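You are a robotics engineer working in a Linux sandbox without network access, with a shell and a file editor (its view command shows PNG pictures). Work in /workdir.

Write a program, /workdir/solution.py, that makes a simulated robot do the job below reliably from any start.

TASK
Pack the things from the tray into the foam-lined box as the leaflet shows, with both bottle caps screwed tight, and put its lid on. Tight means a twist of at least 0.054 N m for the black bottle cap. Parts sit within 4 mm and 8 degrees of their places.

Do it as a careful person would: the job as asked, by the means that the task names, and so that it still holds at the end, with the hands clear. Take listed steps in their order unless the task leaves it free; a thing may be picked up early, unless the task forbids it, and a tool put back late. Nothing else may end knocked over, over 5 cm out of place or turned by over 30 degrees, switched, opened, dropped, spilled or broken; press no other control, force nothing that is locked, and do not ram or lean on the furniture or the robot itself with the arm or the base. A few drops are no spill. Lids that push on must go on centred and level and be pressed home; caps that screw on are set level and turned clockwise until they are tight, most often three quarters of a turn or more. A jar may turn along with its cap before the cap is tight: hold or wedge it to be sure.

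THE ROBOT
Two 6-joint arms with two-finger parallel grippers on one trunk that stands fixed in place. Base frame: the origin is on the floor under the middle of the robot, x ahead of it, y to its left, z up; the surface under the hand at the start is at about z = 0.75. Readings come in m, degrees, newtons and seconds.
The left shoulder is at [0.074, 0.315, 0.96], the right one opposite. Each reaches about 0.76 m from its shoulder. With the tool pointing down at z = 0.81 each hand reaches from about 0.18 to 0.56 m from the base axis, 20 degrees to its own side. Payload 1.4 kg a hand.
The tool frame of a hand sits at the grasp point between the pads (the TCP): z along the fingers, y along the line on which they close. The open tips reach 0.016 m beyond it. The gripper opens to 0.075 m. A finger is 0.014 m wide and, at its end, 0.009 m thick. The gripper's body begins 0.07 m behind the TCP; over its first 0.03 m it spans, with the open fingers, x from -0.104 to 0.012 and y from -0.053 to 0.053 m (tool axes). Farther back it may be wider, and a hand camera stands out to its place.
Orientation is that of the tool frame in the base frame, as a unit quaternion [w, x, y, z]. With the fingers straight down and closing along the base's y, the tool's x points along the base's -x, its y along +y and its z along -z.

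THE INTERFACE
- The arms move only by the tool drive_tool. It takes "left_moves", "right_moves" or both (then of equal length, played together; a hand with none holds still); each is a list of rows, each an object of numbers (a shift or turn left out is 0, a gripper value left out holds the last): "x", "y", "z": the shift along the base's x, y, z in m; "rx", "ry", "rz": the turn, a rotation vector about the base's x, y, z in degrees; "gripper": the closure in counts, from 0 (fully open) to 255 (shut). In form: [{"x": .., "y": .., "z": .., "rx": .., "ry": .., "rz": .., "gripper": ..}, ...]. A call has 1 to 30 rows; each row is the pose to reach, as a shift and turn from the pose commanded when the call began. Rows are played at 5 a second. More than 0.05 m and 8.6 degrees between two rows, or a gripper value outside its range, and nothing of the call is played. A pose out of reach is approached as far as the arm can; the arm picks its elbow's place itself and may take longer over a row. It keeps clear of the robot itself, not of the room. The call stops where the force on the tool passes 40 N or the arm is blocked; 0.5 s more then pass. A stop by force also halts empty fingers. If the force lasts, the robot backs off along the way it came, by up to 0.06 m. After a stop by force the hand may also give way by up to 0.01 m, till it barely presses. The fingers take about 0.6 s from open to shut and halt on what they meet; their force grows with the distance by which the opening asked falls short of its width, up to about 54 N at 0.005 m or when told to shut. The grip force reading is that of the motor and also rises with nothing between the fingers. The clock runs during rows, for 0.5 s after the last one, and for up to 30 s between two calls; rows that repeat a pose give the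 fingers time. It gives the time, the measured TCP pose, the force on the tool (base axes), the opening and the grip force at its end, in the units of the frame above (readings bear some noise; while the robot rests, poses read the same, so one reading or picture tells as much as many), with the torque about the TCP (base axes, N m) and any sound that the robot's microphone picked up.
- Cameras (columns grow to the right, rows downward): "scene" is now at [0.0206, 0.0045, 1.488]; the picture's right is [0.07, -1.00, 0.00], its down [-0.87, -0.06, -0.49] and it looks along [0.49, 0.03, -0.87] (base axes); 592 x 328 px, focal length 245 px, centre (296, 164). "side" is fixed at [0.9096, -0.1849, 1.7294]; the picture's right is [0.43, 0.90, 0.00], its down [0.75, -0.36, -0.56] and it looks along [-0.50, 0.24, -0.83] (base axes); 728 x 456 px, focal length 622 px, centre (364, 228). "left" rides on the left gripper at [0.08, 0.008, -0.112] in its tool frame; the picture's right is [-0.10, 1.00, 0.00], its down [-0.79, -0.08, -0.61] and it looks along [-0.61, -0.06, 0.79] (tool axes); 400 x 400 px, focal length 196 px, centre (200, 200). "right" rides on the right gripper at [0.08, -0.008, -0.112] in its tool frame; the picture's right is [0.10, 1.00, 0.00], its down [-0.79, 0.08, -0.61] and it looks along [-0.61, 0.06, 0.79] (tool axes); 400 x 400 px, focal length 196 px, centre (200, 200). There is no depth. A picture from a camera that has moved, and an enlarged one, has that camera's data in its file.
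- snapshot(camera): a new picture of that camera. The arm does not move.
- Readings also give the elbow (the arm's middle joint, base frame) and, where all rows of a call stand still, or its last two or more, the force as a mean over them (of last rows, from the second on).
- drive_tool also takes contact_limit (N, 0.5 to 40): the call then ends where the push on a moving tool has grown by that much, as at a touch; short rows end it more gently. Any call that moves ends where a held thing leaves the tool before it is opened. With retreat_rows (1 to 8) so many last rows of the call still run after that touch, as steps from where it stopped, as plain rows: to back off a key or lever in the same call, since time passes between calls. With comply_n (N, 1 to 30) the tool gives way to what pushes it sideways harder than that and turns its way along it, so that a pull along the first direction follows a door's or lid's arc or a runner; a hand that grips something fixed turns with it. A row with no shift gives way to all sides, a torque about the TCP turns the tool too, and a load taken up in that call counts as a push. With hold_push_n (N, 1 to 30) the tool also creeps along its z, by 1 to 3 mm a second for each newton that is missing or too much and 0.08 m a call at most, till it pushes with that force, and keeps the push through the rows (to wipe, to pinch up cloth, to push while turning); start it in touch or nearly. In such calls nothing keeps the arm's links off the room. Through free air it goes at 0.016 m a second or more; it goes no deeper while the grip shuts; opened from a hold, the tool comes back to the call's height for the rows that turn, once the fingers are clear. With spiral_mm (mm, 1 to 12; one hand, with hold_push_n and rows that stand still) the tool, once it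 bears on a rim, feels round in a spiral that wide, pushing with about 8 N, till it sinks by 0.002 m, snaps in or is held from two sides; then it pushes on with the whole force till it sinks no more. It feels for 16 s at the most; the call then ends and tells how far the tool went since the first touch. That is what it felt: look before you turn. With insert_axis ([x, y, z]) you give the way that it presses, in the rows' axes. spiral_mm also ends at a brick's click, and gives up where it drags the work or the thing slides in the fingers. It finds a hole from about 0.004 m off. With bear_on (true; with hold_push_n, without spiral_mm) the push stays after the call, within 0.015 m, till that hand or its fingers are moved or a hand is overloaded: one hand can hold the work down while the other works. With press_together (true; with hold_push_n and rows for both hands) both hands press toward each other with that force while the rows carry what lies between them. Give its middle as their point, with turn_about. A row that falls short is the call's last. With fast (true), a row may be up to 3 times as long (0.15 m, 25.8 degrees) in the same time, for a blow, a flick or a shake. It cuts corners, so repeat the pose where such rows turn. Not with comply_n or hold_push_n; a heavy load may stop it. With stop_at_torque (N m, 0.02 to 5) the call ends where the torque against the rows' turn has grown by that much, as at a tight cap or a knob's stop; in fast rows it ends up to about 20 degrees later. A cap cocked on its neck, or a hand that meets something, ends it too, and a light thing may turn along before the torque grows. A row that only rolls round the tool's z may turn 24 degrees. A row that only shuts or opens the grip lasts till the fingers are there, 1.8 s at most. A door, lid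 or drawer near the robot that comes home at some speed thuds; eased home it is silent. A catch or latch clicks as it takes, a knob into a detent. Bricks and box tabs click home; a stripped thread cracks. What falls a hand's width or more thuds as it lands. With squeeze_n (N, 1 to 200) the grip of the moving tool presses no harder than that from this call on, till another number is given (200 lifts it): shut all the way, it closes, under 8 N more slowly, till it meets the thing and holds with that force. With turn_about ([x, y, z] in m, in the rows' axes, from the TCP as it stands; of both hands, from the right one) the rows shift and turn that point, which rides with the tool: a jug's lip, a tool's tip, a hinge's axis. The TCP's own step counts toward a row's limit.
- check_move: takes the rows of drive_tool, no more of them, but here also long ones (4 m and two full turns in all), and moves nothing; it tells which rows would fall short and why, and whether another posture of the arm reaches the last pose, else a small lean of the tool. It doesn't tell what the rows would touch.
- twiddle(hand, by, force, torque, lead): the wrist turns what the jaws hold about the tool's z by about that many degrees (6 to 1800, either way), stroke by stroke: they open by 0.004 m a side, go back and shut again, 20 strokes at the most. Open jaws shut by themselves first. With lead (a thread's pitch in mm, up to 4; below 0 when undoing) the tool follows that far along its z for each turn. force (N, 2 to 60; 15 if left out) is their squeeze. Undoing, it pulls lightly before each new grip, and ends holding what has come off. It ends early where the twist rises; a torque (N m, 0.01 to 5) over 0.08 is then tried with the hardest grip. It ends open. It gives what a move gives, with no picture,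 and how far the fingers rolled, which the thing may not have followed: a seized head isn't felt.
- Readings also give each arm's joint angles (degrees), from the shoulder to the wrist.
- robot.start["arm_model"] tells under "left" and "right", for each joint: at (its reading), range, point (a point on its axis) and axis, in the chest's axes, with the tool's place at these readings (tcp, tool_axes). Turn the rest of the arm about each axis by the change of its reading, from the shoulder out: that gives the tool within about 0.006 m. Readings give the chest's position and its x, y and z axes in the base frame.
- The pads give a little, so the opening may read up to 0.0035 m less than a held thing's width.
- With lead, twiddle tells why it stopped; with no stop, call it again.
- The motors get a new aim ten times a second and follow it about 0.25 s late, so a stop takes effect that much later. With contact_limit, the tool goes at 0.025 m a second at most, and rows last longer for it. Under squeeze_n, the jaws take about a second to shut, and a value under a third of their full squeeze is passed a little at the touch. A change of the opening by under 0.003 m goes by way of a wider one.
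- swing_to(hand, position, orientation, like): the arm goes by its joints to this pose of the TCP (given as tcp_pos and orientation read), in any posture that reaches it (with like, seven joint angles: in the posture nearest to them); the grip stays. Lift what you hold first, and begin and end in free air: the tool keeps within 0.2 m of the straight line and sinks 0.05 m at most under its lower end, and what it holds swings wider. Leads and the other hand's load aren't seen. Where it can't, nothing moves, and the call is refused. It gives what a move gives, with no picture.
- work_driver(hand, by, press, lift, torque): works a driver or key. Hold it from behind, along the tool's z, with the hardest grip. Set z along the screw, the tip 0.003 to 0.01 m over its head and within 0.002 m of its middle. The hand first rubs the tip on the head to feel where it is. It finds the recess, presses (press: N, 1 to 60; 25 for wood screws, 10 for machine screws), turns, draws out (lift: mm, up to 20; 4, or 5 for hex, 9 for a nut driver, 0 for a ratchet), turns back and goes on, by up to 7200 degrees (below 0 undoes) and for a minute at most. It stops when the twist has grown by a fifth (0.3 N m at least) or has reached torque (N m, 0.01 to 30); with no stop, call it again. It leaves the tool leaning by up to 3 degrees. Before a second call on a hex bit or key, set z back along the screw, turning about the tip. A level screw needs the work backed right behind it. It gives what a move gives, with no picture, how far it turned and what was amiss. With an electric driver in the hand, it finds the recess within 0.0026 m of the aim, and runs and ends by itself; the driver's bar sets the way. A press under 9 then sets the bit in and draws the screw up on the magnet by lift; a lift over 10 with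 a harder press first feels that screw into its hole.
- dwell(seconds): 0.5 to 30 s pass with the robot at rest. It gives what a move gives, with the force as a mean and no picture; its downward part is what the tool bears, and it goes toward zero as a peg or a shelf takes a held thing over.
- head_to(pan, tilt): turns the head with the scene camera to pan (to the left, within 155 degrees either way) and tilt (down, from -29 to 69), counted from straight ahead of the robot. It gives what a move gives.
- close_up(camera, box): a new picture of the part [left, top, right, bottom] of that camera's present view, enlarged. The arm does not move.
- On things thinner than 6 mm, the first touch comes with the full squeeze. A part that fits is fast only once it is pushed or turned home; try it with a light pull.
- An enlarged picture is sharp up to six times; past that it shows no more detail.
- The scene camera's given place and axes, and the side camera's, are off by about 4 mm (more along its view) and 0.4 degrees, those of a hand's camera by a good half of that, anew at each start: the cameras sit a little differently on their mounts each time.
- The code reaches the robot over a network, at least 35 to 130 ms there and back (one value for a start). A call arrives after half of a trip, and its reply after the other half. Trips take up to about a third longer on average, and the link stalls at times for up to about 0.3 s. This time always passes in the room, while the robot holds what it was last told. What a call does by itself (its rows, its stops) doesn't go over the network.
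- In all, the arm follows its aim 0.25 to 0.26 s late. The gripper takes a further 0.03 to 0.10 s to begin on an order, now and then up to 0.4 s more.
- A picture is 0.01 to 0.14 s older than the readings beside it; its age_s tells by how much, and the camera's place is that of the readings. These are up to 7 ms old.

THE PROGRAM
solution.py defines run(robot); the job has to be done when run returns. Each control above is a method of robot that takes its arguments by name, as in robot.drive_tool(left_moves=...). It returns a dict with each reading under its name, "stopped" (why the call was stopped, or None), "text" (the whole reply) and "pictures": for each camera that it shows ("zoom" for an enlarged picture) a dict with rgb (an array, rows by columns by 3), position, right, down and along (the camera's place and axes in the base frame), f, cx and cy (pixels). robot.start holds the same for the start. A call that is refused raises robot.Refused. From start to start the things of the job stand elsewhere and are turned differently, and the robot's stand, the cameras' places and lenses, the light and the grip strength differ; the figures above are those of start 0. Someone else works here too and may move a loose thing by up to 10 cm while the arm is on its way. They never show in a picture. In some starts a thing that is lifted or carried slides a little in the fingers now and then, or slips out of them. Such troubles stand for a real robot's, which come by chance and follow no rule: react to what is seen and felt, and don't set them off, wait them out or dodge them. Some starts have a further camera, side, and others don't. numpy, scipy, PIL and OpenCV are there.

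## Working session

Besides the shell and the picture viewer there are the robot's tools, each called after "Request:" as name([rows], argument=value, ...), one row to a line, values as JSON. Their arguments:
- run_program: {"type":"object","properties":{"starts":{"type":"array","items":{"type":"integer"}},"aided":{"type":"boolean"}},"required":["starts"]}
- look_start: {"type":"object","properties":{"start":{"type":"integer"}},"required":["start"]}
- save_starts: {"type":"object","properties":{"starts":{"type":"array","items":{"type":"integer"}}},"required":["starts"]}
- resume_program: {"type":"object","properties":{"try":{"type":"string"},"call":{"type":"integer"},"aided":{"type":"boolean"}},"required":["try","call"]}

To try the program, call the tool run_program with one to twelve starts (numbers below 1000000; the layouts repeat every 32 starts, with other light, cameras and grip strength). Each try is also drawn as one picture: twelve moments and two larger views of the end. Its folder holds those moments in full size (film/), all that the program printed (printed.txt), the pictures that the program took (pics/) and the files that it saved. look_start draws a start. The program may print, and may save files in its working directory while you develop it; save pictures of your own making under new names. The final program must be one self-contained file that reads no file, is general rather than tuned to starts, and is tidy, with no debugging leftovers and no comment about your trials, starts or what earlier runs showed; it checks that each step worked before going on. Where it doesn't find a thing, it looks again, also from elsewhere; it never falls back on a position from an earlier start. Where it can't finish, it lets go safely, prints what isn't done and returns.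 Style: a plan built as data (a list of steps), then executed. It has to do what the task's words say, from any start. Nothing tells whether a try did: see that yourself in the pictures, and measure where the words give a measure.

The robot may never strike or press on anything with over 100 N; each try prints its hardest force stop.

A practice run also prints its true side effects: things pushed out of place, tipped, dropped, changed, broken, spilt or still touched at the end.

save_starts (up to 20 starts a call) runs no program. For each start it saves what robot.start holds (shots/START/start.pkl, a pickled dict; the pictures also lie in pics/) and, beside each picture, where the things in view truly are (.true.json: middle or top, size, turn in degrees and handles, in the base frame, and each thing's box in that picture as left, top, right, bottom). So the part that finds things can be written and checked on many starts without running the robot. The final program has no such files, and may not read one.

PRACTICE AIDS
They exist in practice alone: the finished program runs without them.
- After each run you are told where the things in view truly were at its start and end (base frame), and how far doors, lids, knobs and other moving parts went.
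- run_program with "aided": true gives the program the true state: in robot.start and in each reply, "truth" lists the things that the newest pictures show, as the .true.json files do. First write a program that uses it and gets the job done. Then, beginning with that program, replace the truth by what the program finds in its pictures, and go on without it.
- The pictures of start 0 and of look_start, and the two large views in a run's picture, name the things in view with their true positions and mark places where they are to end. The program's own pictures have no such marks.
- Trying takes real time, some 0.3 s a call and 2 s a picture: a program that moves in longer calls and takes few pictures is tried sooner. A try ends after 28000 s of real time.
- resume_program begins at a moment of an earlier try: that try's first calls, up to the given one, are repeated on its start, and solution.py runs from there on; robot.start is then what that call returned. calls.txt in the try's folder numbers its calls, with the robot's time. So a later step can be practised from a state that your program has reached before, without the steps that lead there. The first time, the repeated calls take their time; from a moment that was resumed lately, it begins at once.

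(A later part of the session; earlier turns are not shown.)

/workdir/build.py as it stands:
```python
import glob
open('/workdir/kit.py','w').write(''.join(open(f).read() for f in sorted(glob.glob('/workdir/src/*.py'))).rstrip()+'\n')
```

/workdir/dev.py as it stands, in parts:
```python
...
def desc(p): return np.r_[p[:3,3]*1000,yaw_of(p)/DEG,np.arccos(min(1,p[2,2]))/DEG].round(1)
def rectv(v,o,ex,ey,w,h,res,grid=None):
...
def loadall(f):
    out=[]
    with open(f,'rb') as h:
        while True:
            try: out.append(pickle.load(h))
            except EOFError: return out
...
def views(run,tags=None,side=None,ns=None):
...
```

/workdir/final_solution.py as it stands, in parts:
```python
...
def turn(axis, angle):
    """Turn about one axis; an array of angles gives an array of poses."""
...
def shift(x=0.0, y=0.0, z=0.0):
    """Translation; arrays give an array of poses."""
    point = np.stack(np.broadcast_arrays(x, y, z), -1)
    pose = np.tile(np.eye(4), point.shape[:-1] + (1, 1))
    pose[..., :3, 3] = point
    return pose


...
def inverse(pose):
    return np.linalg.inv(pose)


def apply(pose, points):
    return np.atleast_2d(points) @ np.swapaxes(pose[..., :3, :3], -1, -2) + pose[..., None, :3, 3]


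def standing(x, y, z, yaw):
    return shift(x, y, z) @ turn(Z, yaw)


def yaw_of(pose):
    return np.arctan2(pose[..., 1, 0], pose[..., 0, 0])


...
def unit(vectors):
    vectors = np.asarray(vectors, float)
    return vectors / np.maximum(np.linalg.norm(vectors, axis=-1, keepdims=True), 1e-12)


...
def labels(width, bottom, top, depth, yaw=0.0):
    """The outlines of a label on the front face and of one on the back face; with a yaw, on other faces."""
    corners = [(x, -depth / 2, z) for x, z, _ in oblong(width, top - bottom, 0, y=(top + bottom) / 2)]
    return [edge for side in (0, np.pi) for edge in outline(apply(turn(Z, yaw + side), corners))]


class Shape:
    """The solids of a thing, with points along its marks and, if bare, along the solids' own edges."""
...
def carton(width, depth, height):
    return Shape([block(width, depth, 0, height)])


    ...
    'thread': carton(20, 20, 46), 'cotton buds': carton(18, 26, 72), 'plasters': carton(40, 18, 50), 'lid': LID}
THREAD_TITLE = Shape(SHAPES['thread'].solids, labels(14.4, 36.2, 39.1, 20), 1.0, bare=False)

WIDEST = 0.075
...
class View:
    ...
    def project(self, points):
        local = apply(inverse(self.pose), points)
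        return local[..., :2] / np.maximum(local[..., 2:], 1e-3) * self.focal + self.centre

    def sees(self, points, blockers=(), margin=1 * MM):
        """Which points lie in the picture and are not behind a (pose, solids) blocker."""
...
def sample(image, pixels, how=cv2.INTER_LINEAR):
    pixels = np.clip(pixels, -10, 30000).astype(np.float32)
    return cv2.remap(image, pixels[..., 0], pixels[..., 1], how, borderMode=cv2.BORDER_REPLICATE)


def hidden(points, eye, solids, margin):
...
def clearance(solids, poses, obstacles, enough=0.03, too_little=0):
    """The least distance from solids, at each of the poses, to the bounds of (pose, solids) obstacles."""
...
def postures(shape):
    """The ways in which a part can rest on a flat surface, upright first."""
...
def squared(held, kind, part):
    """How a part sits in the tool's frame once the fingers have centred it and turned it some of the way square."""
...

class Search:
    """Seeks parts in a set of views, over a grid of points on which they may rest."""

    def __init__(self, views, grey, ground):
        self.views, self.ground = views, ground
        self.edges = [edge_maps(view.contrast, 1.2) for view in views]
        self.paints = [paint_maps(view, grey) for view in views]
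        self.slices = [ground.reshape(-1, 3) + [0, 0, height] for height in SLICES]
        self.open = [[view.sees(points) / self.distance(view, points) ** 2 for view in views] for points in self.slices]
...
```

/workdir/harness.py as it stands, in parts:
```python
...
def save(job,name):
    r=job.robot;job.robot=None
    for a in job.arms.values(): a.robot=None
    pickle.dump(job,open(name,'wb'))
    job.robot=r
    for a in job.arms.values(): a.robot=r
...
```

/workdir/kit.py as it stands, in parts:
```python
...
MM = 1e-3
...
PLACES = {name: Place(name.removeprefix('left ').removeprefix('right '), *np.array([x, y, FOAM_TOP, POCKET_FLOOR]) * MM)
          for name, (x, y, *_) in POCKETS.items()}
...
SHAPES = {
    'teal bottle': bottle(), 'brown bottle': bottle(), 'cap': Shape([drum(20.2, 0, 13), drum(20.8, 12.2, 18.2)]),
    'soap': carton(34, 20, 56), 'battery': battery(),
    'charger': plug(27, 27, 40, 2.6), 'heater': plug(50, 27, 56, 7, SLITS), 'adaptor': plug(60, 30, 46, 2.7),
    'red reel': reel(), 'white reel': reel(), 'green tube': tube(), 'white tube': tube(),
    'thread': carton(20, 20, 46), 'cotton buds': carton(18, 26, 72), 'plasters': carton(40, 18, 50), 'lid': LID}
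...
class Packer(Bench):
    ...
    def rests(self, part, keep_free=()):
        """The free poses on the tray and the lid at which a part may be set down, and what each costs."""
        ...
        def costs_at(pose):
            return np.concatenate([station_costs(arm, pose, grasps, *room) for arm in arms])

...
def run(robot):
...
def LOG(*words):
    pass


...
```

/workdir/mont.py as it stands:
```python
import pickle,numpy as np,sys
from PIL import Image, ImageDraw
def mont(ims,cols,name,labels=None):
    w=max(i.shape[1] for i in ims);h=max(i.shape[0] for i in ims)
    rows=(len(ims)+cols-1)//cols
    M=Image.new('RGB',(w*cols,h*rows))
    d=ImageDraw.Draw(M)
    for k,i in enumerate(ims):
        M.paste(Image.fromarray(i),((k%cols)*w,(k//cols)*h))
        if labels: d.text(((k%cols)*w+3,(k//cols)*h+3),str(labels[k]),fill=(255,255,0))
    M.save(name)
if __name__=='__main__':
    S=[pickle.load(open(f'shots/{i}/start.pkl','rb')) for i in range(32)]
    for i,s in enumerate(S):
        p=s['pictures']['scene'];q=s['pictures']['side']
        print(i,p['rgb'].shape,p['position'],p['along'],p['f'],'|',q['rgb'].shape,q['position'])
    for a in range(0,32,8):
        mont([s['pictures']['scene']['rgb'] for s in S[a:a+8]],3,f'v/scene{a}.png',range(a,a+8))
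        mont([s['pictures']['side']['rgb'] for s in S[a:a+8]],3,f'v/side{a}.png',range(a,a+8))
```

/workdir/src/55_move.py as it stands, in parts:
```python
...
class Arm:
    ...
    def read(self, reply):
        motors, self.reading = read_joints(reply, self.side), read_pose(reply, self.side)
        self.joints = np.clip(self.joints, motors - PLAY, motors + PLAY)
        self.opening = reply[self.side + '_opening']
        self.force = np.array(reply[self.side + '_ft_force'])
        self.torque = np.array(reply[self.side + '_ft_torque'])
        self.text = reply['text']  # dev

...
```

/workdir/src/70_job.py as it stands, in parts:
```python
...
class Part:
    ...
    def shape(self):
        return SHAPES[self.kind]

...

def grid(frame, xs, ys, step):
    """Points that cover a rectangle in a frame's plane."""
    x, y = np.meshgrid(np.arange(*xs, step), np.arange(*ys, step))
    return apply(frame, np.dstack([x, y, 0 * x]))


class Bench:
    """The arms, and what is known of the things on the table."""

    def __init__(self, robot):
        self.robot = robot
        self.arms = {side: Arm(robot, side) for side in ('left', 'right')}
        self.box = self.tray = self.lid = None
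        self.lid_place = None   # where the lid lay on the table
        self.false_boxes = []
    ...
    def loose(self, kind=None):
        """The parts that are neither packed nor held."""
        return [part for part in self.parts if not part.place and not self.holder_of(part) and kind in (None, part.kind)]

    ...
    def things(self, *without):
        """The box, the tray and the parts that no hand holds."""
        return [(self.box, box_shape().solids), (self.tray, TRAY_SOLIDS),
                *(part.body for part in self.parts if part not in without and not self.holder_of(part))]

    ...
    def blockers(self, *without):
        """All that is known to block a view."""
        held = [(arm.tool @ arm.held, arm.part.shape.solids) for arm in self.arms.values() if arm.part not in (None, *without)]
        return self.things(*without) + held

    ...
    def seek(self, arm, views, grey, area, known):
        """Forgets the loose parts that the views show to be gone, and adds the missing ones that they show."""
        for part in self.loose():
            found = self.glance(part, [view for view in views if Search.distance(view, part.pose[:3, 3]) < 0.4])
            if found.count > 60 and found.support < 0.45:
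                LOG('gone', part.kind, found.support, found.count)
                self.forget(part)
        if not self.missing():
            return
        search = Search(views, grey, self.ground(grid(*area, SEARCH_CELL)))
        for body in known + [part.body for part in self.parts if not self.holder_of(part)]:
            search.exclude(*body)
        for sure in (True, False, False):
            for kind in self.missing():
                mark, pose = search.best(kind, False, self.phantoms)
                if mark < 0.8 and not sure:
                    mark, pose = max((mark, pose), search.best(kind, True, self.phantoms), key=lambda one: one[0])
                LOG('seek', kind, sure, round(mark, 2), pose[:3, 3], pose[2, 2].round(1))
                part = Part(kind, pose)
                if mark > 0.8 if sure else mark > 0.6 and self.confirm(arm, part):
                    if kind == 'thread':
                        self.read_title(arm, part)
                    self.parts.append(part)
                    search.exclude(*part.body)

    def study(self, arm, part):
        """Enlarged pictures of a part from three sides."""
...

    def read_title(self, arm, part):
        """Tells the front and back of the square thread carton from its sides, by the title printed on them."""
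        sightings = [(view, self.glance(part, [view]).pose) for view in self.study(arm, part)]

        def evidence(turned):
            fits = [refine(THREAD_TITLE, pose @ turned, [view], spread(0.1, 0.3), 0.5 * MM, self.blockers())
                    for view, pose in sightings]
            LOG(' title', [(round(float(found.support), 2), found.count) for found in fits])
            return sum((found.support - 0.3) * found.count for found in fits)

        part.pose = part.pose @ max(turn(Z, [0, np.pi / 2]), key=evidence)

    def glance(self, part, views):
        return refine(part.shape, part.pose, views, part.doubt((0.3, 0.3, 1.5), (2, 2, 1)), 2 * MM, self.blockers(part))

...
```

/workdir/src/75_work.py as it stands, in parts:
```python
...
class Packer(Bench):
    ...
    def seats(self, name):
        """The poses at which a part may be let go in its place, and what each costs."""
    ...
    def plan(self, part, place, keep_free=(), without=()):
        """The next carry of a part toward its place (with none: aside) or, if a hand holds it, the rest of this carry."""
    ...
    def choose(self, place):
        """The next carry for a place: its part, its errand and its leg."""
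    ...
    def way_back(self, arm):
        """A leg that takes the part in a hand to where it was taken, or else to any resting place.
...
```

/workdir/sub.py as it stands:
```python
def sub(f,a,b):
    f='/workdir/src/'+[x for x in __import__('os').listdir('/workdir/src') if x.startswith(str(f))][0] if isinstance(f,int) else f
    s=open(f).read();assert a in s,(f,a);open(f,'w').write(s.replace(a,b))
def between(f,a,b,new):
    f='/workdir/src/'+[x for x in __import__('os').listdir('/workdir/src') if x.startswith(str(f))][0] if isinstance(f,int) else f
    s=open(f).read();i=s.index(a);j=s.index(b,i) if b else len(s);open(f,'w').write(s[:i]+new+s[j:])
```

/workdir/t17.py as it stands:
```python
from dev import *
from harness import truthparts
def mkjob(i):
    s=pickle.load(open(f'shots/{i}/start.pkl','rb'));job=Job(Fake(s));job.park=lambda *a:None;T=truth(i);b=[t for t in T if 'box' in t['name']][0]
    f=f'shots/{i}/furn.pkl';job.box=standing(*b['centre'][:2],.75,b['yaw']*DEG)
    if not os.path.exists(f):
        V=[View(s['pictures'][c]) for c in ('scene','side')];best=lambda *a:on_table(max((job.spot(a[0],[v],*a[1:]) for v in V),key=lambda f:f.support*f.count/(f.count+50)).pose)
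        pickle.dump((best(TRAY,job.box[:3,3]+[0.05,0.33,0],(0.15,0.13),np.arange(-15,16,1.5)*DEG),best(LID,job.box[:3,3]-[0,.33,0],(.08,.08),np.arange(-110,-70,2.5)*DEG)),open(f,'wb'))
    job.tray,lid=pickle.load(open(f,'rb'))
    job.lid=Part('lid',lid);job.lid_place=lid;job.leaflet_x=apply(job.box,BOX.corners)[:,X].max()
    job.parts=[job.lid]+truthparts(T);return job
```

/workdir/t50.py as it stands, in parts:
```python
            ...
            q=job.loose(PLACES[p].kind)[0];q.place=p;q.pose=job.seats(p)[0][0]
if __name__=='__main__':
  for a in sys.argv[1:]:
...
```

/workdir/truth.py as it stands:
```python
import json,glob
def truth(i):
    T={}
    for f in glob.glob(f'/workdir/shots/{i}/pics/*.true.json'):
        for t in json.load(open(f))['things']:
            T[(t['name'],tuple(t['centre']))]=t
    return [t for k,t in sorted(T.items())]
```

```bash
cd /workdir; for r in 031_start112 031_start114; do grep -n -B7 -A22 "slipped" runs/$r/log.txt | grep -v "  box \| tray " | cut -c1-170; echo; done; tail -3 runs/031_start112/printed.txt runs/031_start114/printed.txt
```

```text
388-[661 1079s 101c] green tube green tube left final cost 3.6 slant 15 tilt 0 [-10.236   0.     58.557] [0. 1. 0.]
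389-[663 1085s 101c]  sight 0.64 119 [-0.7 0.0 0.0 | 0.0 0.0 0.2]
390-[664 1085s 101c]  around box 0.0 0
391-[667 1088s 101c]  sight 0.68 116 [0.5 -0.6 0.3 | -0.0 0.1 -0.1]
392-[668 1090s 101c]  down [0.4 0.1 -0.9 | 0.1 -0.0 -0.0] [-0.1 -0.1  0.5]
393-[669 1090s 101c]  last sight 0.66 121 [0.3 0.4 0.2 | -0.0 0.0 0.0]
394-[670 1092s 101c]  grip 0.0116 0.018000000000000002 [2.3 0.6 1.9 | -0.4 0.4 0.5] [-1.6 -0.3 -0.2]
395:[673 1095s 101c] TROUBLE pack the tubes Lost('the green tube has slipped out of the fingers') check_hold:1830<pick:1823<pack:1739<attempt:2128
396-[673 1095s 101c] == pack the tubes 2
397-[681 1115s 103c] spot 0.83 1062 [0.42  0.061 0.75 ] -90.53087413967074
398-[681 1115s 103c] follow [1.6 0.6 0.9 | 0.2 -0.1 -0.2]
399-[688 1133s 105c] spot 0.92 783 [ 0.407 -0.282  0.75 ] -100.70106016672877
401-[716 1203s 112c] seek green tube True 0.51 [0.282 0.433 0.75 ] 1.0
402-[716 1203s 127c] seek green tube False 0.55 [0.261 0.436 0.761] -0.0
403-[716 1203s 141c] seek green tube False 0.55 [0.261 0.436 0.761] -0.0
404-[737 1280s 147c] seek green tube True 0.41 [0.378 0.025 0.78 ] 1.0
405-[737 1280s 161c] seek green tube False 0.57 [ 0.357 -0.038  0.795] -0.0
406-[737 1280s 174c] seek green tube False 0.57 [ 0.357 -0.038  0.795] -0.0
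407-[763 1365s 179c] seek green tube True 0.41 [ 0.568 -0.198  0.75 ] 1.0
408-[763 1365s 189c] seek green tube False 0.47 [ 0.267 -0.425  0.764] -0.0
409-[763 1365s 199c] seek green tube False 0.47 [ 0.267 -0.425  0.764] -0.0
410-[763 1365s 199c] TROUBLE pack the tubes Trouble('not found: green tube') survey:1528<recover:2095<attempt:2128
411-[763 1365s 199c] == pack the tubes 2
412-[770 1406s 201c] spot 0.86 907 [0.42  0.062 0.75 ] -90.47266550661557
413-[770 1406s 201c] follow [-0.9 -0.7 0.0 | 0.0 0.0 0.1]
414-[777 1425s 202c] spot 0.95 671 [ 0.407 -0.281  0.75 ] -100.5200662460574
416-[805 1490s 209c] seek green tube True 0.54 [0.501 0.419 0.754] 1.0
417-[805 1490s 224c] seek green tube False 0.54 [0.501 0.419 0.754] 1.0

423-[717 1164s 86c] lid lid right final cost 2.3 slant 0 tilt 0 [ 0.  0. 48.] [-1.  0.  0.]
424-[719 1169s 86c]  sight 0.97 278 [-0.4 0.4 -0.7 | 0.0 0.1 -0.1]
425-[720 1169s 86c]  around box 0.92 138
426-[722 1171s 86c]  sight 0.96 183 [0.3 0.4 0.1 | 0.1 -0.0 -0.1]
427-[723 1173s 86c]  down [0.5 -0.7 -0.4 | 0.2 0.0 0.0] [-0.5 -0.5  1.1]
428-[724 1173s 86c]  last sight 0.95 136 [0.4 0.0 0.2 | 0.1 -0.1 0.0]
429-[725 1174s 86c]  grip 0.0429 0.044 [0.1 0.2 0.6 | 0.0 -0.0 -0.0] [-0.3 -0.5  1.7]
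430:[728 1178s 86c] TROUBLE check the box and put the lid on Lost('the lid has slipped out of the fingers') check_hold:1830<pick:1823<pack:1739<close:2065<attempt:2128
431-[728 1178s 86c] == check the box and put the lid on 2
432-[735 1193s 87c] spot 0.85 853 [ 0.379 -0.068  0.75 ] -94.0102550314157
433-[735 1193s 87c] follow [-0.3 -0.0 -0.3 | 0.1 0.1 0.1]
434-[743 1211s 89c] spot 0.89 821 [ 0.36  -0.414  0.749] -77.42061585063331
436-[752 1233s 90c]  inspect left battery 0.9 605 [-0.8 0.3 -0.0 | -0.1 0.0 -0.0]
437-[752 1233s 90c]  inspect right battery 0.95 665 [1.1 -0.5 0.4 | -0.0 0.1 -0.1]
438-[752 1233s 90c]  inspect teal bottle 0.85 291 [0.8 0.3 0.2 | 0.5 0.4 -1.2]
439-[752 1233s 90c]  inspect red reel 0.78 509 [0.1 -0.4 0.0 | -0.3 -0.2 -0.4]
440-[752 1233s 90c]  inspect cotton buds 0.89 309 [-0.5 0.3 0.4 | -0.2 0.3 -0.3]
441-[752 1233s 90c]  inspect soap 0.9 346 [0.1 0.0 0.3 | -0.5 -0.1 -0.1]
442-[752 1233s 90c]  inspect charger 0.84 472 [-0.1 -0.1 0.5 | -0.5 0.1 1.3]
443-[752 1233s 90c]  inspect green tube 0.81 324 [-0.3 0.2 0.5 | 0.2 -0.3 -0.0]
444-[752 1233s 90c]  inspect plasters 0.89 220 [-0.2 -0.2 -0.0 | 0.6 0.1 -0.1]
445-[752 1233s 90c]  inspect thread 0.9 149 [0.1 0.1 -0.0 | -0.1 0.2 -0.4]
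446-[752 1233s 90c]  inspect brown bottle 0.8 280 [0.3 0.2 -0.1 | -0.1 0.5 1.7]
447-[752 1233s 90c]  inspect adaptor 0.79 481 [0.8 -0.5 -1.7 | 0.1 -0.2 -0.1]
448-[752 1233s 90c]  inspect heater 0.81 780 [-0.1 0.1 0.3 | 0.2 0.0 0.1]
449-[752 1233s 90c]  inspect white reel 0.82 600 [0.9 -0.4 0.4 | -0.4 -0.1 -0.1]
450-[752 1233s 90c]  inspect white tube 0.86 261 [0.6 -0.6 0.7 | -0.4 -0.2 -0.2]
451-[752 1233s 90c]  inspect teal cap 0.79 238 [0.5 -0.4 -0.3 | 0.4 -0.6 -0.0]
452-[752 1233s 91c]  inspect brown cap 0.8 244 [-0.1 0.4 1.0 | 0.5 -0.3 -0.0]
tail: option used in invalid context -- 3
```

```bash
cd /workdir; ls runs/031_start112; cat runs/031_start112/printed.txt | tail -n 4; grep -n "green tube" runs/031_start112/log.txt | head -3; python - <<'E'
from PIL import Image
im=Image.open('/workdir/runs/031_start112/film.png');print(im.size);im.thumbnail((1500,1500));im.save('/workdir/v/a.png')
E
cat o1.txt o2.txt | grep -v "^[0-5] \|^1[6-9] \|^2[0-8] "
```

```text
calls.txt
film.png
fits.pkl
job1.pkl
job2.pkl
job3.pkl
job4.pkl
job5.pkl
job6.pkl
job7.pkl
job8.pkl
job9.pkl
log.txt
printed.txt
rec.pkl
solution.py
views.pkl
Trouble in "pack the tubes": not found: green tube
Trouble in "pack the tubes": not found: green tube
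Trouble in "pack the tubes": not found: green tube
Not done: pack the tubes; pack the cartons; check the box and put the lid on; take the hands away
29:[83 178s 22c] seek green tube True 1.06 [0.452 0.419 0.755] 1.0
388:[661 1079s 101c] green tube green tube left final cost 3.6 slant 15 tilt 0 [-10.236   0.     58.557] [0. 1. 0.]
395:[673 1095s 101c] TROUBLE pack the tubes Lost('the green tube has slipped out of the fingers') check_hold:1830<pick:1823<pack:1739<attempt:2128
(1280, 1000)
```

View /workdir/v/a.png

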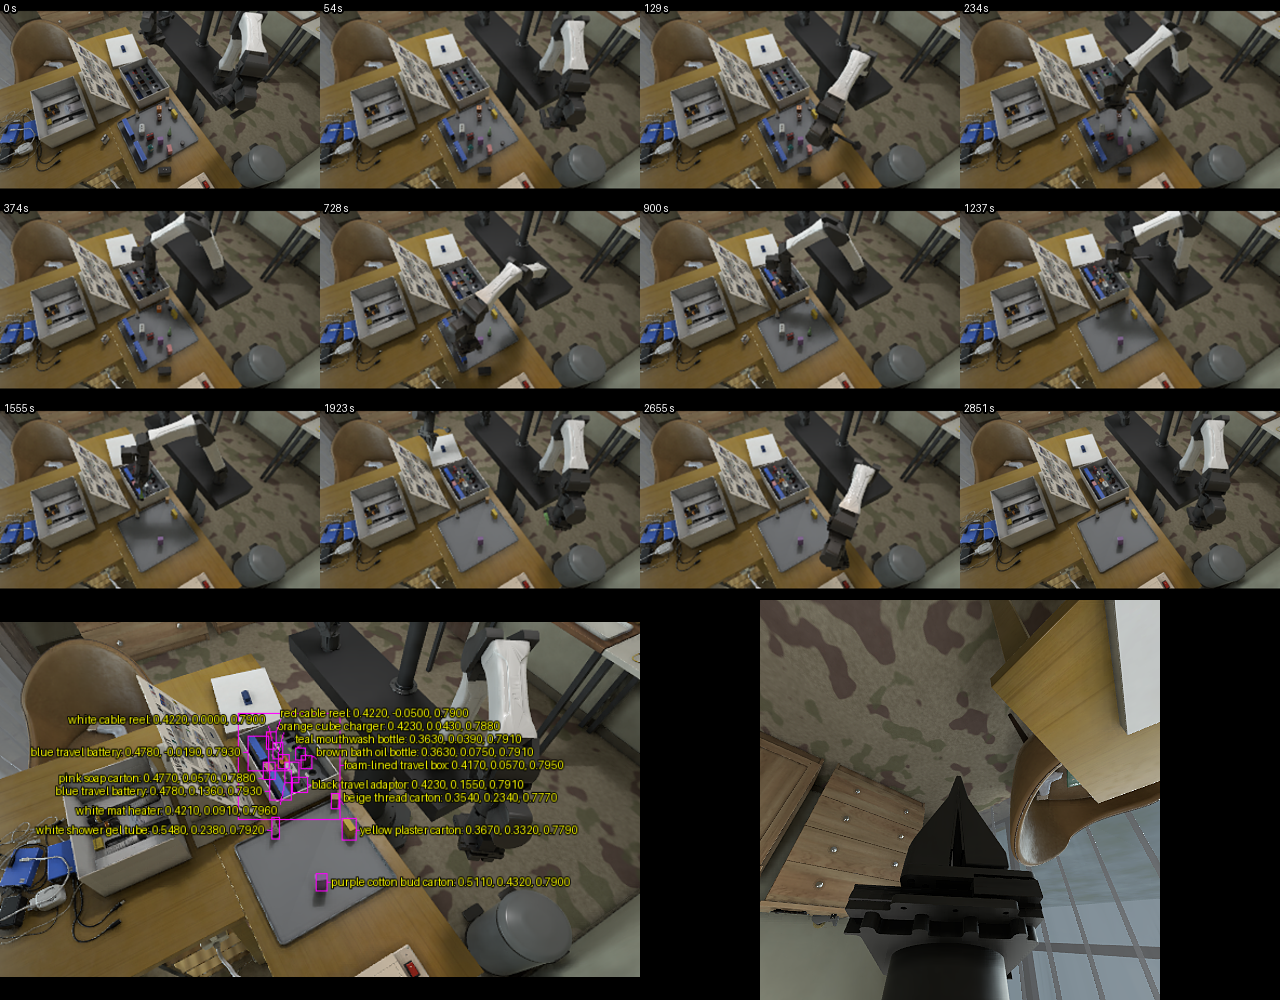

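```bash
cd /workdir; sleep 420; cat o1.txt o2.txt | grep -v "^[0-5] \|^1[6-9] \|^2[0-8] "
```

```text
6 210s 22  tebo:L15. brbo:L15. soap:L30/ batt:L0/ batt:L10 batt:L5 batt:L50 batt:L45/ char:L15. adap:L0. heat:L15. rere:L30. whre:L46~ whre:R30. grtu:L15. whtu:L15. thre:L0 thre:R30 thre:R0. plas:L15. cobu:L15. lid:R0. {'battery'}
7 44s 20  tebo:L0. brbo:L15. soap:L30/ batt:L30/ batt:L18~ batt:L30/ char:L15. adap:L15. heat:L45 heat:L15. rere:L30. whre:L30. grtu:L15. whtu:L15. thre:L45 thre:R0. plas:L30 plas:L15. cobu:L45. lid:R0. 
8 40s 19  tebo:L0. brbo:L15. soap:L30. batt:L30/ batt:L15/ char:L15. adap:L0. heat:L30 heat:L15. rere:L30. whre:L48~ whre:L15. grtu:L0. whtu:L15. thre:L45 thre:R0. plas:L15. cobu:L15. lid:R15. 
9 44s 19  tebo:L0. brbo:L15. soap:L30. batt:L0/ batt:L45/ char:R0. adap:L0. heat:L46~ heat:L15. rere:L30. whre:L15 whre:L30. grtu:L15. whtu:R15. thre:L15 thre:R0. plas:L15. cobu:L30. lid:R0. 
10 42s 20  tebo:L30/ brbo:L15. soap:L30/ batt:L30/ batt:L45/ char:L15 char:R0. adap:L0. heat:L15. rere:L15 rere:R15. whre:L46~ whre:R15. grtu:L30. whtu:R0. thre:L0 thre:R0. plas:L15. cobu:R30. lid:R0. 
11 61s 26  tebo:R30. brbo:R0. soap:L0 soap:R0. batt:L18~ batt:R30/ batt:L36~/ char:L30 char:R0. adap:L15 adap:R30. heat:L48~ heat:R30. rere:L15 rere:R15. whre:L30 whre:R30. grtu:L0 grtu:R0. whtu:R30. thre:L0 thre:R0. plas:R15. cobu:L15 cobu:R0. lid:R0. 
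12 33s 17  tebo:L0. brbo:R0. soap:L30. batt:L0/ batt:L30/ char:L15. adap:L0. heat:L30. rere:L30. whre:L30. grtu:L15. whtu:R15. thre:L0 thre:R0. plas:L15. cobu:R15. lid:R0. 
13 36s 20  tebo:L0. brbo:L15. soap:L30. batt:L10~/ batt:L61~ batt:R0/ char:L15. adap:L0. heat:L15. rere:L30. whre:L45 whre:L30. grtu:L15. whtu:L15. thre:L0 thre:R0. plas:L30 plas:L15. cobu:L15. lid:R0. 
14 37s 18  tebo:L0. brbo:L15. soap:L30. batt:L0/ batt:L25~ batt:L15/ char:L0. adap:L15. heat:L15. rere:L15. whre:L30. grtu:L0. whtu:L15. thre:L15 thre:R0. plas:L15. cobu:L15. lid:R0. 
15 31s 18  tebo:L15. brbo:L30. soap:L30. batt:L0/ batt:L61~ batt:R0/ char:L15. adap:L0. heat:L15. rere:L30. whre:L30. grtu:L0. whtu:L18~/ thre:L15 thre:R15. plas:L15. cobu:L15. lid:R0. 
29 63s 24  tebo:L30. brbo:L30/ soap:L15. batt:L25~ batt:R30/ batt:L61~ batt:L0/ char:L46~ char:L15. adap:L45. heat:L30. rere:L30 rere:L0. whre:L45 whre:L15. grtu:L30. whtu:L45/ thre:L0 thre:R30 thre:R15. plas:L0 plas:R30. cobu:L15. lid:R0. 
30 63s 23  tebo:L30/ brbo:L15. soap:L30. batt:L36~ batt:L15/ batt:L64~ batt:L45/ char:L30. adap:L30 adap:L0. heat:L30 heat:L15. rere:L45. whre:L61~ whre:R15. grtu:L15. whtu:L15. thre:L0 thre:R30 thre:R0. plas:L15. cobu:L30. lid:R15. 
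31 42s 18  tebo:L15. brbo:L0~ brbo:L15. soap:L30. batt:L15/ batt:L45/ char:L30. adap:L0. heat:L15. rere:L0 rere:R15. whre:L30. grtu:L15. whtu:L15. thre:R0. plas:L15. cobu:L30. lid:R0. 
```

```bash
cd /workdir; cat t50.py | head -20; cat > t98.py <<'E'
from t17 import *
ORDER=[p for t,m,a in PLAN if m is Job.pack for p in a]
def upto(job,name):
    for p in ORDER[:ORDER.index(name)]:
        q=job.loose(PLACES[p].kind)[0];q.place=p;q.pose=job.seats(p)[0][0]
def chain(job,name,n=7):
    txt=''
    for _ in range(n):
        try: part,err,leg=job.choose(name)
        except Trouble: return txt+' !!'
        t=part.pose@leg.grasp
        txt+=' '+leg.arm.side[0].upper()+'%d'%np.round(np.arccos(np.clip(-t[2,2],-1,1))/DEG)+('u' if t[2,0]>0 else '')+'xyz'[abs(leg.grasp[:3,1]).argmax()]+('*' if err[0] is None else '')
        if leg.end is None:
            arm=leg.arm;arm.part=part;arm.held=squared(inverse(leg.grasp),part.kind,1);arm.opening=leg.width;job.source=(part.pose,t)
            leg=job.plan(part,*err) or job.way_back(arm);txt+='~';arm.part=None
        part.pose=leg.end
        if leg.final: return txt+'.'
        txt+='>'+'xyz'[abs(part.pose[2,:3]).argmax()]
    return txt+' ...'
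if __name__=='__main__':
  rng=np.random.default_rng(int(sys.argv[1]))
  for name in sys.argv[2:] or ['teal bottle','soap','left battery','charger','adaptor','heater','red reel','green tube','thread','plasters','cotton buds']:
    for k in (1,2):
        while True:
            i=int(rng.integers(32));job=mkjob(i);upto(job,name);part=job.loose(PLACES[name].kind)[0]
            for o in job.loose(part.kind)[1:]: job.parts.remove(o)
            part.pose=standing(*part.pose[:2,3]+rng.normal(0,.02,2),part.pose[2,3],rng.uniform(0,7))@postures(part.shape)[k]
            if clearance(part.shape.solids,shift(z=.002)@part.pose,job.things(part))[0]>0.0005: break
        t0=time.process_time();r=np.hypot(part.pose[0,3]-.06,part.pose[1,3]-.3)
        print(name,k,'layout',i,'r %.2f'%r,chain(job,name),set(job.awkward) or '','%.0fs'%(time.process_time()-t0),flush=True)
E
(timeout 560 python t98.py 1 'teal bottle' soap charger adaptor heater > o1.txt 2>&1 &); timeout 560 python t98.py 2 'red reel' 'green tube' thread plasters 'cotton buds' > o2.txt 2>&1; cat o1.txt o2.txt
```

```text
from t17 import *
def upto(job,name):
    for title,m,places in PLAN:
        if m is not Job.pack: continue
        for p in places:
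            if p==name: return
            q=job.loose(PLACES[p].kind)[0];q.place=p;q.pose=job.seats(p)[0][0]
if __name__=='__main__':
  for a in sys.argv[1:]:
    i,name=a.split(':');job=mkjob(int(i))
    if name!='lid': upto(job,name)
    part=job.loose(PLACES[name].kind)[0];g=grasps_for(part.kind);O=job.obstacles(part)
    print(a,desc(job.box),desc(part.pose),len(g.tools),'lid',desc(job.lid.pose))
    for arm in job.arms.values():
        tk=station_costs(arm,part.pose,g,O);print(' ',arm.side,'take',np.isfinite(tk).sum(),'reach',np.isfinite(reach_costs(arm,part.pose@g.tools)).sum(),'askew',np.isfinite(station_costs(arm,part.pose,askew_grasps(part.kind),O)).sum() if name!='lid' else 0,
          'leave',[int(np.isfinite(station_costs(arm,e,g,O)).sum()) for e in job.seats(name)[0]],'reach',[int(np.isfinite(reach_costs(arm,e@g.tools)).sum()) for e in job.seats(name)[0]])
    print('  rests',len(job.rests(part)[0]))
red reel 1 layout 28 r 0.55  L0y*>z L15y*>z L45x>z L30y.  323s
red reel 2 layout 1 r 0.39  L45y>z L30y.  34s
green tube 1 layout 30 r 0.37  !! {'green tube'} 48s
green tube 2 layout 13 r 0.34  L45y>z L15y.  4s
thread 1 layout 18 r 0.30  L30ux>z R15uy.  24s
```

```bash
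cd /workdir; cat > t99.py <<'E'
from t98 import *
import kit,cProfile,pstats
fl=kit.first_leg
def logged(arms,grasps,take,leave,ends,rests,costs_at,direct):
    n=[0];t0=time.process_time()
    def c(p): n[0]+=1;return costs_at(p)
    r=fl(arms,grasps,take,leave,ends,rests,c,direct)
    print('   first_leg grasps',len(grasps.tools),'take',np.isfinite(take).sum(),'leave',np.isfinite(leave).any(0).sum(),'checked',n[0],r and round(float(r.cost),1),'%.0fs'%(time.process_time()-t0),flush=True);return r
kit.first_leg=logged
rng=np.random.default_rng(int(sys.argv[1]));name=sys.argv[2];k=int(sys.argv[3])
while True:
    i=int(rng.integers(32));job=mkjob(i);upto(job,name);part=job.loose(PLACES[name].kind)[0]
    part.pose=standing(*part.pose[:2,3]+rng.normal(0,.02,2),part.pose[2,3],rng.uniform(0,7))@postures(part.shape)[k]
    if clearance(part.shape.solids,shift(z=.002)@part.pose,job.things(part))[0]>0.0005: break
print(i,desc(part.pose),len(job.rests(part)[0]))
cProfile.run('job.plan(part,name)','/tmp/prof');pstats.Stats('/tmp/prof').sort_stats('cumtime').print_stats(14)
print(chain(job,name))
E
(timeout 200 python t99.py 1 'teal bottle' 1 > o1.txt 2>&1 &);  timeout 200 python t99.py 2 'red reel' 1 > o2.txt 2>&1; cut -c1-150 o1.txt o2.txt | grep -v '^$'
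```

```text
15 [558.4 186.1 766.   20.5  90. ] 1166
   first_leg grasps 480 take 0 leave 170 checked 0 None 0s
Mon Dec 21 18:45:31 2026    /tmp/prof
         531840 function calls in 1.529 seconds
   Ordered by: cumulative time
   List reduced from 207 to 14 due to restriction <14>
   ncalls  tottime  percall  cumtime  percall filename:lineno(function)
        1    0.000    0.000    1.529    1.529 {built-in method builtins.exec}
        1    0.000    0.000    1.528    1.528 <string>:1(<module>)
        1    0.001    0.001    1.528    1.528 /workdir/kit.py:1721(plan)
        9    0.000    0.000    1.410    0.157 /workdir/kit.py:1729(costs_at)
       18    0.010    0.001    1.410    0.078 /workdir/kit.py:1057(station_costs)
       82    0.366    0.004    1.141    0.014 /workdir/kit.py:618(clearance)
    55915    0.236    0.000    0.236    0.000 {method 'reduce' of 'numpy.ufunc' objects}
     5730    0.043    0.000    0.225    0.000 /workdir/kit.py:48(shift)
      521    0.036    0.000    0.223    0.000 /workdir/kit.py:609(separation)
      263    0.024    0.000    0.222    0.001 /workdir/kit.py:669(leeway)
    50848    0.040    0.000    0.190    0.000 {method 'any' of 'numpy.ndarray' objects}
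       81    0.010    0.000    0.143    0.002 /workdir/kit.py:868(above)
     2473    0.097    0.000    0.117    0.000 /workdir/kit.py:72(apply)
   first_leg grasps 480 take 0 leave 170 checked 0 None 0s
   first_leg grasps 480 take 0 leave 170 checked 0 None 0s
   first_leg grasps 480 take 0 leave 170 checked 0 None 0s
   first_leg grasps 480 take 0 leave 170 checked 0 None 0s
   first_leg grasps 480 take 0 leave 170 checked 0 None 0s
   first_leg grasps 480 take 0 leave 170 checked 0 None 0s
   first_leg grasps 480 take 0 leave 170 checked 0 None 0s
   first_leg grasps 480 take 3 leave 170 checked 220 19.3 31s
   first_leg grasps 240 take 0 leave 480 checked 0 None 0s
   first_leg grasps 241 take 1 leave 482 checked 2 4.0 1s
   first_leg grasps 480 take 0 leave 170 checked 0 None 0s
   first_leg grasps 480 take 3 leave 170 checked 31 None 5s
   first_leg grasps 480 take 0 leave 170 checked 0 None 0s
   first_leg grasps 480 take 0 leave 170 checked 0 None 0s
   first_leg grasps 480 take 0 leave 170 checked 0 None 0s
   first_leg grasps 480 take 0 leave 170 checked 0 None 0s
   first_leg grasps 480 take 0 leave 170 checked 0 None 0s
   first_leg grasps 480 take 3 leave 170 checked 32 None 5s
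   first_leg grasps 480 take 3 leave 170 checked 31 None 5s
   first_leg grasps 480 take 3 leave 170 checked 31 None 4s
   first_leg grasps 480 take 3 leave 170 checked 31 None 4s
   first_leg grasps 480 take 0 leave 170 checked 0 None 0s
   first_leg grasps 480 take 0 leave 170 checked 0 None 0s
   first_leg grasps 480 take 0 leave 170 checked 0 None 0s
   first_leg grasps 480 take 0 leave 170 checked 0 None 0s
   first_leg grasps 480 take 0 leave 170 checked 0 None 0s
   first_leg grasps 480 take 0 leave 170 checked 0 None 0s
   first_leg grasps 480 take 8 leave 170 checked 261 11.9 29s
   first_leg grasps 480 take 40 leave 960 checked 2 4.5 1s
   first_leg grasps 480 take 3 leave 170 checked 101 None 15s
   first_leg grasps 480 take 3 leave 170 checked 135 15.7 16s
28 [ 605.   352.9  763.  -134.5   90. ] 2210
   first_leg grasps 480 take 0 leave 40 checked 0 None 0s
Mon Dec 21 18:45:30 2026    /tmp/prof
         370061 function calls in 0.973 seconds
   Ordered by: cumulative time
   List reduced from 207 to 14 due to restriction <14>
   ncalls  tottime  percall  cumtime  percall filename:lineno(function)
        1    0.000    0.000    0.973    0.973 {built-in method builtins.exec}
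        1    0.000    0.000    0.973    0.973 <string>:1(<module>)
        1    0.000    0.000    0.973    0.973 /workdir/kit.py:1721(plan)
        5    0.000    0.000    0.825    0.165 /workdir/kit.py:1729(costs_at)
       10    0.006    0.001    0.825    0.082 /workdir/kit.py:1057(station_costs)
       50    0.196    0.004    0.707    0.014 /workdir/kit.py:618(clearance)
      555    0.034    0.000    0.224    0.000 /workdir/kit.py:609(separation)
     3704    0.031    0.000    0.163    0.000 /workdir/kit.py:48(shift)
        1    0.022    0.022    0.138    0.138 /workdir/kit.py:975(grasps_for)
    33267    0.125    0.000    0.125    0.000 {method 'reduce' of 'numpy.ufunc' objects}
      125    0.011    0.000    0.103    0.001 /workdir/kit.py:669(leeway)
    29048    0.023    0.000    0.103    0.000 {method 'any' of 'numpy.ndarray' objects}
   first_leg grasps 480 take 0 leave 40 checked 0 None 0s
   first_leg grasps 480 take 4 leave 40 checked 274 None 50s
   first_leg grasps 480 take 0 leave 40 checked 0 None 0s
   first_leg grasps 480 take 0 leave 40 checked 0 None 0s
   first_leg grasps 480 take 0 leave 40 checked 0 None 0s
   first_leg grasps 480 take 0 leave 40 checked 0 None 0s
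   first_leg grasps 480 take 0 leave 40 checked 0 None 0s
   first_leg grasps 480 take 4 leave 40 checked 274 None 47s
   first_leg grasps 480 take 4 leave 40 checked 274 None 43s
   first_leg grasps 480 take 5 leave 40 checked 1 9.7 3s
   first_leg grasps 240 take 39 leave 480 checked 1 4.0 1s
```

```bash
cd /workdir; cat > t100.py <<'E'
from dev import *
ims=[];lab=[]
for kind in ('soap','plasters','cotton buds'):
  S=SHAPES[kind]
  for ax in (0,1):
    C=[]
    for run in sorted(os.listdir('runs')):
        if not run.startswith('035'): continue
        F=[f for f in loadall(f'runs/{run}/fits.pkl') if f[1]==kind];W={d['n']:d for d in loadall(f'runs/{run}/views.pkl')}
        for n,k,p in F:
            eye=(inverse(p)@W[n]['pose'])[:3,3];N=np.eye(3)[ax]*np.sign(eye[ax]);e=unit(eye-S.middle-N*S.size[ax]/2)
            C.append((e@N*W[n]['f']**.3,run,n,p,N))
    for c,run,n,p,N in sorted(C,key=lambda c:-c[0])[:1]:
        v=views(run,ns={n})[0]
        ims.append(rectv(v,apply(p,N*S.size[ax]/2+[0,0,.04])[0],p[:3,:3]@np.cross([0,0,1],N),-p[:3,2],280,560,1.5e-4,.005));lab.append(f'{kind} {ax}')
mont(ims,6,'v/a.png',lab)
E
python t100.py
```

```text
(no output)
```

View /workdir/v/a.png

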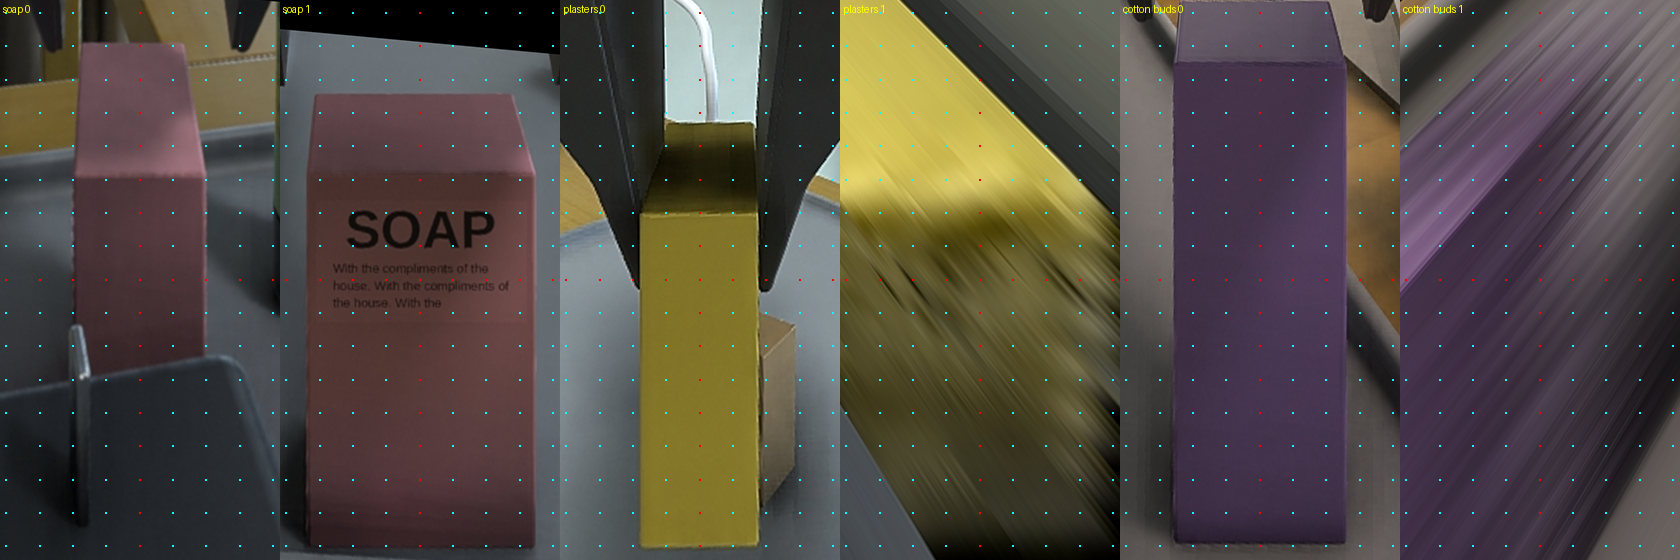

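```bash
cd /workdir; python - <<'E'
from sub import *
sub(30,"""THREAD_TITLE = Shape(SHAPES['thread'].solids, labels(14.4, 36.2, 39.1, 20), 1.0, bare=False)
""","""CARTONS = ('soap', 'thread', 'cotton buds', 'plasters')
""")
between(70,'    def read_title(','    def glance(','''    def read_print(self, arm, part):
        """Tells a lying carton's top from its foot, and a square one's front from its side, by where it is printed."""
        width, depth, height = part.shape.size
        flips = [np.eye(4)] + [shift(z=height) @ turn(Y, np.pi)] * int(part.pose[Z, Z] < 0.7)
        ways = [flip @ turn(Z, yaw) for flip in flips for yaw in [0] + [np.pi / 2] * int(width == depth)]
        if len(ways) > 1:
            sightings = [(view, self.glance(part, [view]).pose) for view in self.study(arm, part)]
            LOG(' print', [[round(float(print_shown(part.shape, pose @ way @ turn(Z, yaw), view, self.blockers())), 2) for view, pose in sightings for yaw in (0, np.pi)] for way in ways])
            part.pose = part.pose @ max(ways, key=lambda way: sum(
                print_shown(part.shape, pose @ way @ turn(Z, yaw), view, self.blockers())
                for view, pose in sightings for yaw in (0, np.pi)))

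''')
sub(70,'''                    if kind == 'thread':
                        self.read_title(arm, part)''','''                    if kind in CARTONS:
                        self.read_print(arm, part)''')
between(70,'def grid(','class Bench','')
sub(10,'''def yaw_of(pose):''','''def grid(frame, xs, ys, step):
    """Points that cover a rectangle in a frame's plane."""
    x, y = np.meshgrid(np.arange(*xs, step), np.arange(*ys, step))
    return apply(frame, np.dstack([x, y, 0 * x]))


def yaw_of(pose):''')
sub(62,'''class Search:''','''def print_shown(shape, pose, view, blockers):
    """How clearly a view shows print high on a carton's front; negative if that is blank, and zero if it is hidden."""
    width, depth, height = shape.size
    face, details = pose @ shift(y=-depth / 2) @ turn(X, np.pi / 2), []
    for bottom in (height - 0.02, 0.005):
        band = grid(face, (-0.33 * width, 0.33 * width), (bottom, bottom + 0.015), 0.3 * MM)
        if unit((inverse(face) @ view.pose)[:3, 3])[Z] < 0.2 or not view.sees(band.reshape(-1, 3), blockers, -1 * MM).all():
            return 0
        image = sample(view.contrast.mean(2), view.project(band))
        details.append(abs(image - cv2.GaussianBlur(image, (0, 0), 5)).mean())
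    return np.log(details[0] / details[1]) - 0.5


class Search:''')
E
python build.py; cat > t101.py <<'E'
from dev import *
for kind in CARTONS:
  S=SHAPES[kind];R={0:[],1:[]}
  for run in sorted(os.listdir('runs')):
        if not run.startswith('035'): continue
        log=open(f'runs/{run}/log.txt').read().split('\n')
        F=[f for f in loadall(f'runs/{run}/fits.pkl') if f[1]==kind and any(l.startswith(f'[{f[0]} ') and ' sight' in l for l in log)];V={v.n:v for v in views(run,ns={f[0] for f in F})}
        for n,k,p in F:
            for a in range(4):
                sh=S if a%2==0 else carton(*S.size[[1,0,2]]/MM)
                x=print_shown(sh,p@turn(Z,a*np.pi/2),V[n],[])
                if x: R[a%2].append(round(float(x),2))
  print(kind,R)
E
python t101.py
```

```text
soap {0: [2.42, 0.78, 1.07, 1.01, 2.4, 2.34, 2.54, 2.78, 2.85, 3.14, 2.84, 2.78, 3.84], 1: [-2.08, -0.39]}
thread {0: [-0.68, -0.41, -0.93, 2.16, 1.67, 1.93], 1: [2.59, 1.74, 2.24, 1.86, 2.21, 2.46, 2.16, 2.4, 1.85, 2.11, 1.47, 1.78, -0.89, -0.99]}
cotton buds {0: [], 1: [-1.27, -1.02, -1.18, -0.66, -1.18, -1.01, -1.5, -1.4, -1.33, -1.35]}
plasters {0: [], 1: [-0.81, -0.78, -0.95, -0.78, -0.6, -0.6, -0.94, -0.98, -0.67, -1.09, -1.36, -1.21, -0.91, -0.94, -0.95, -0.74]}
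```

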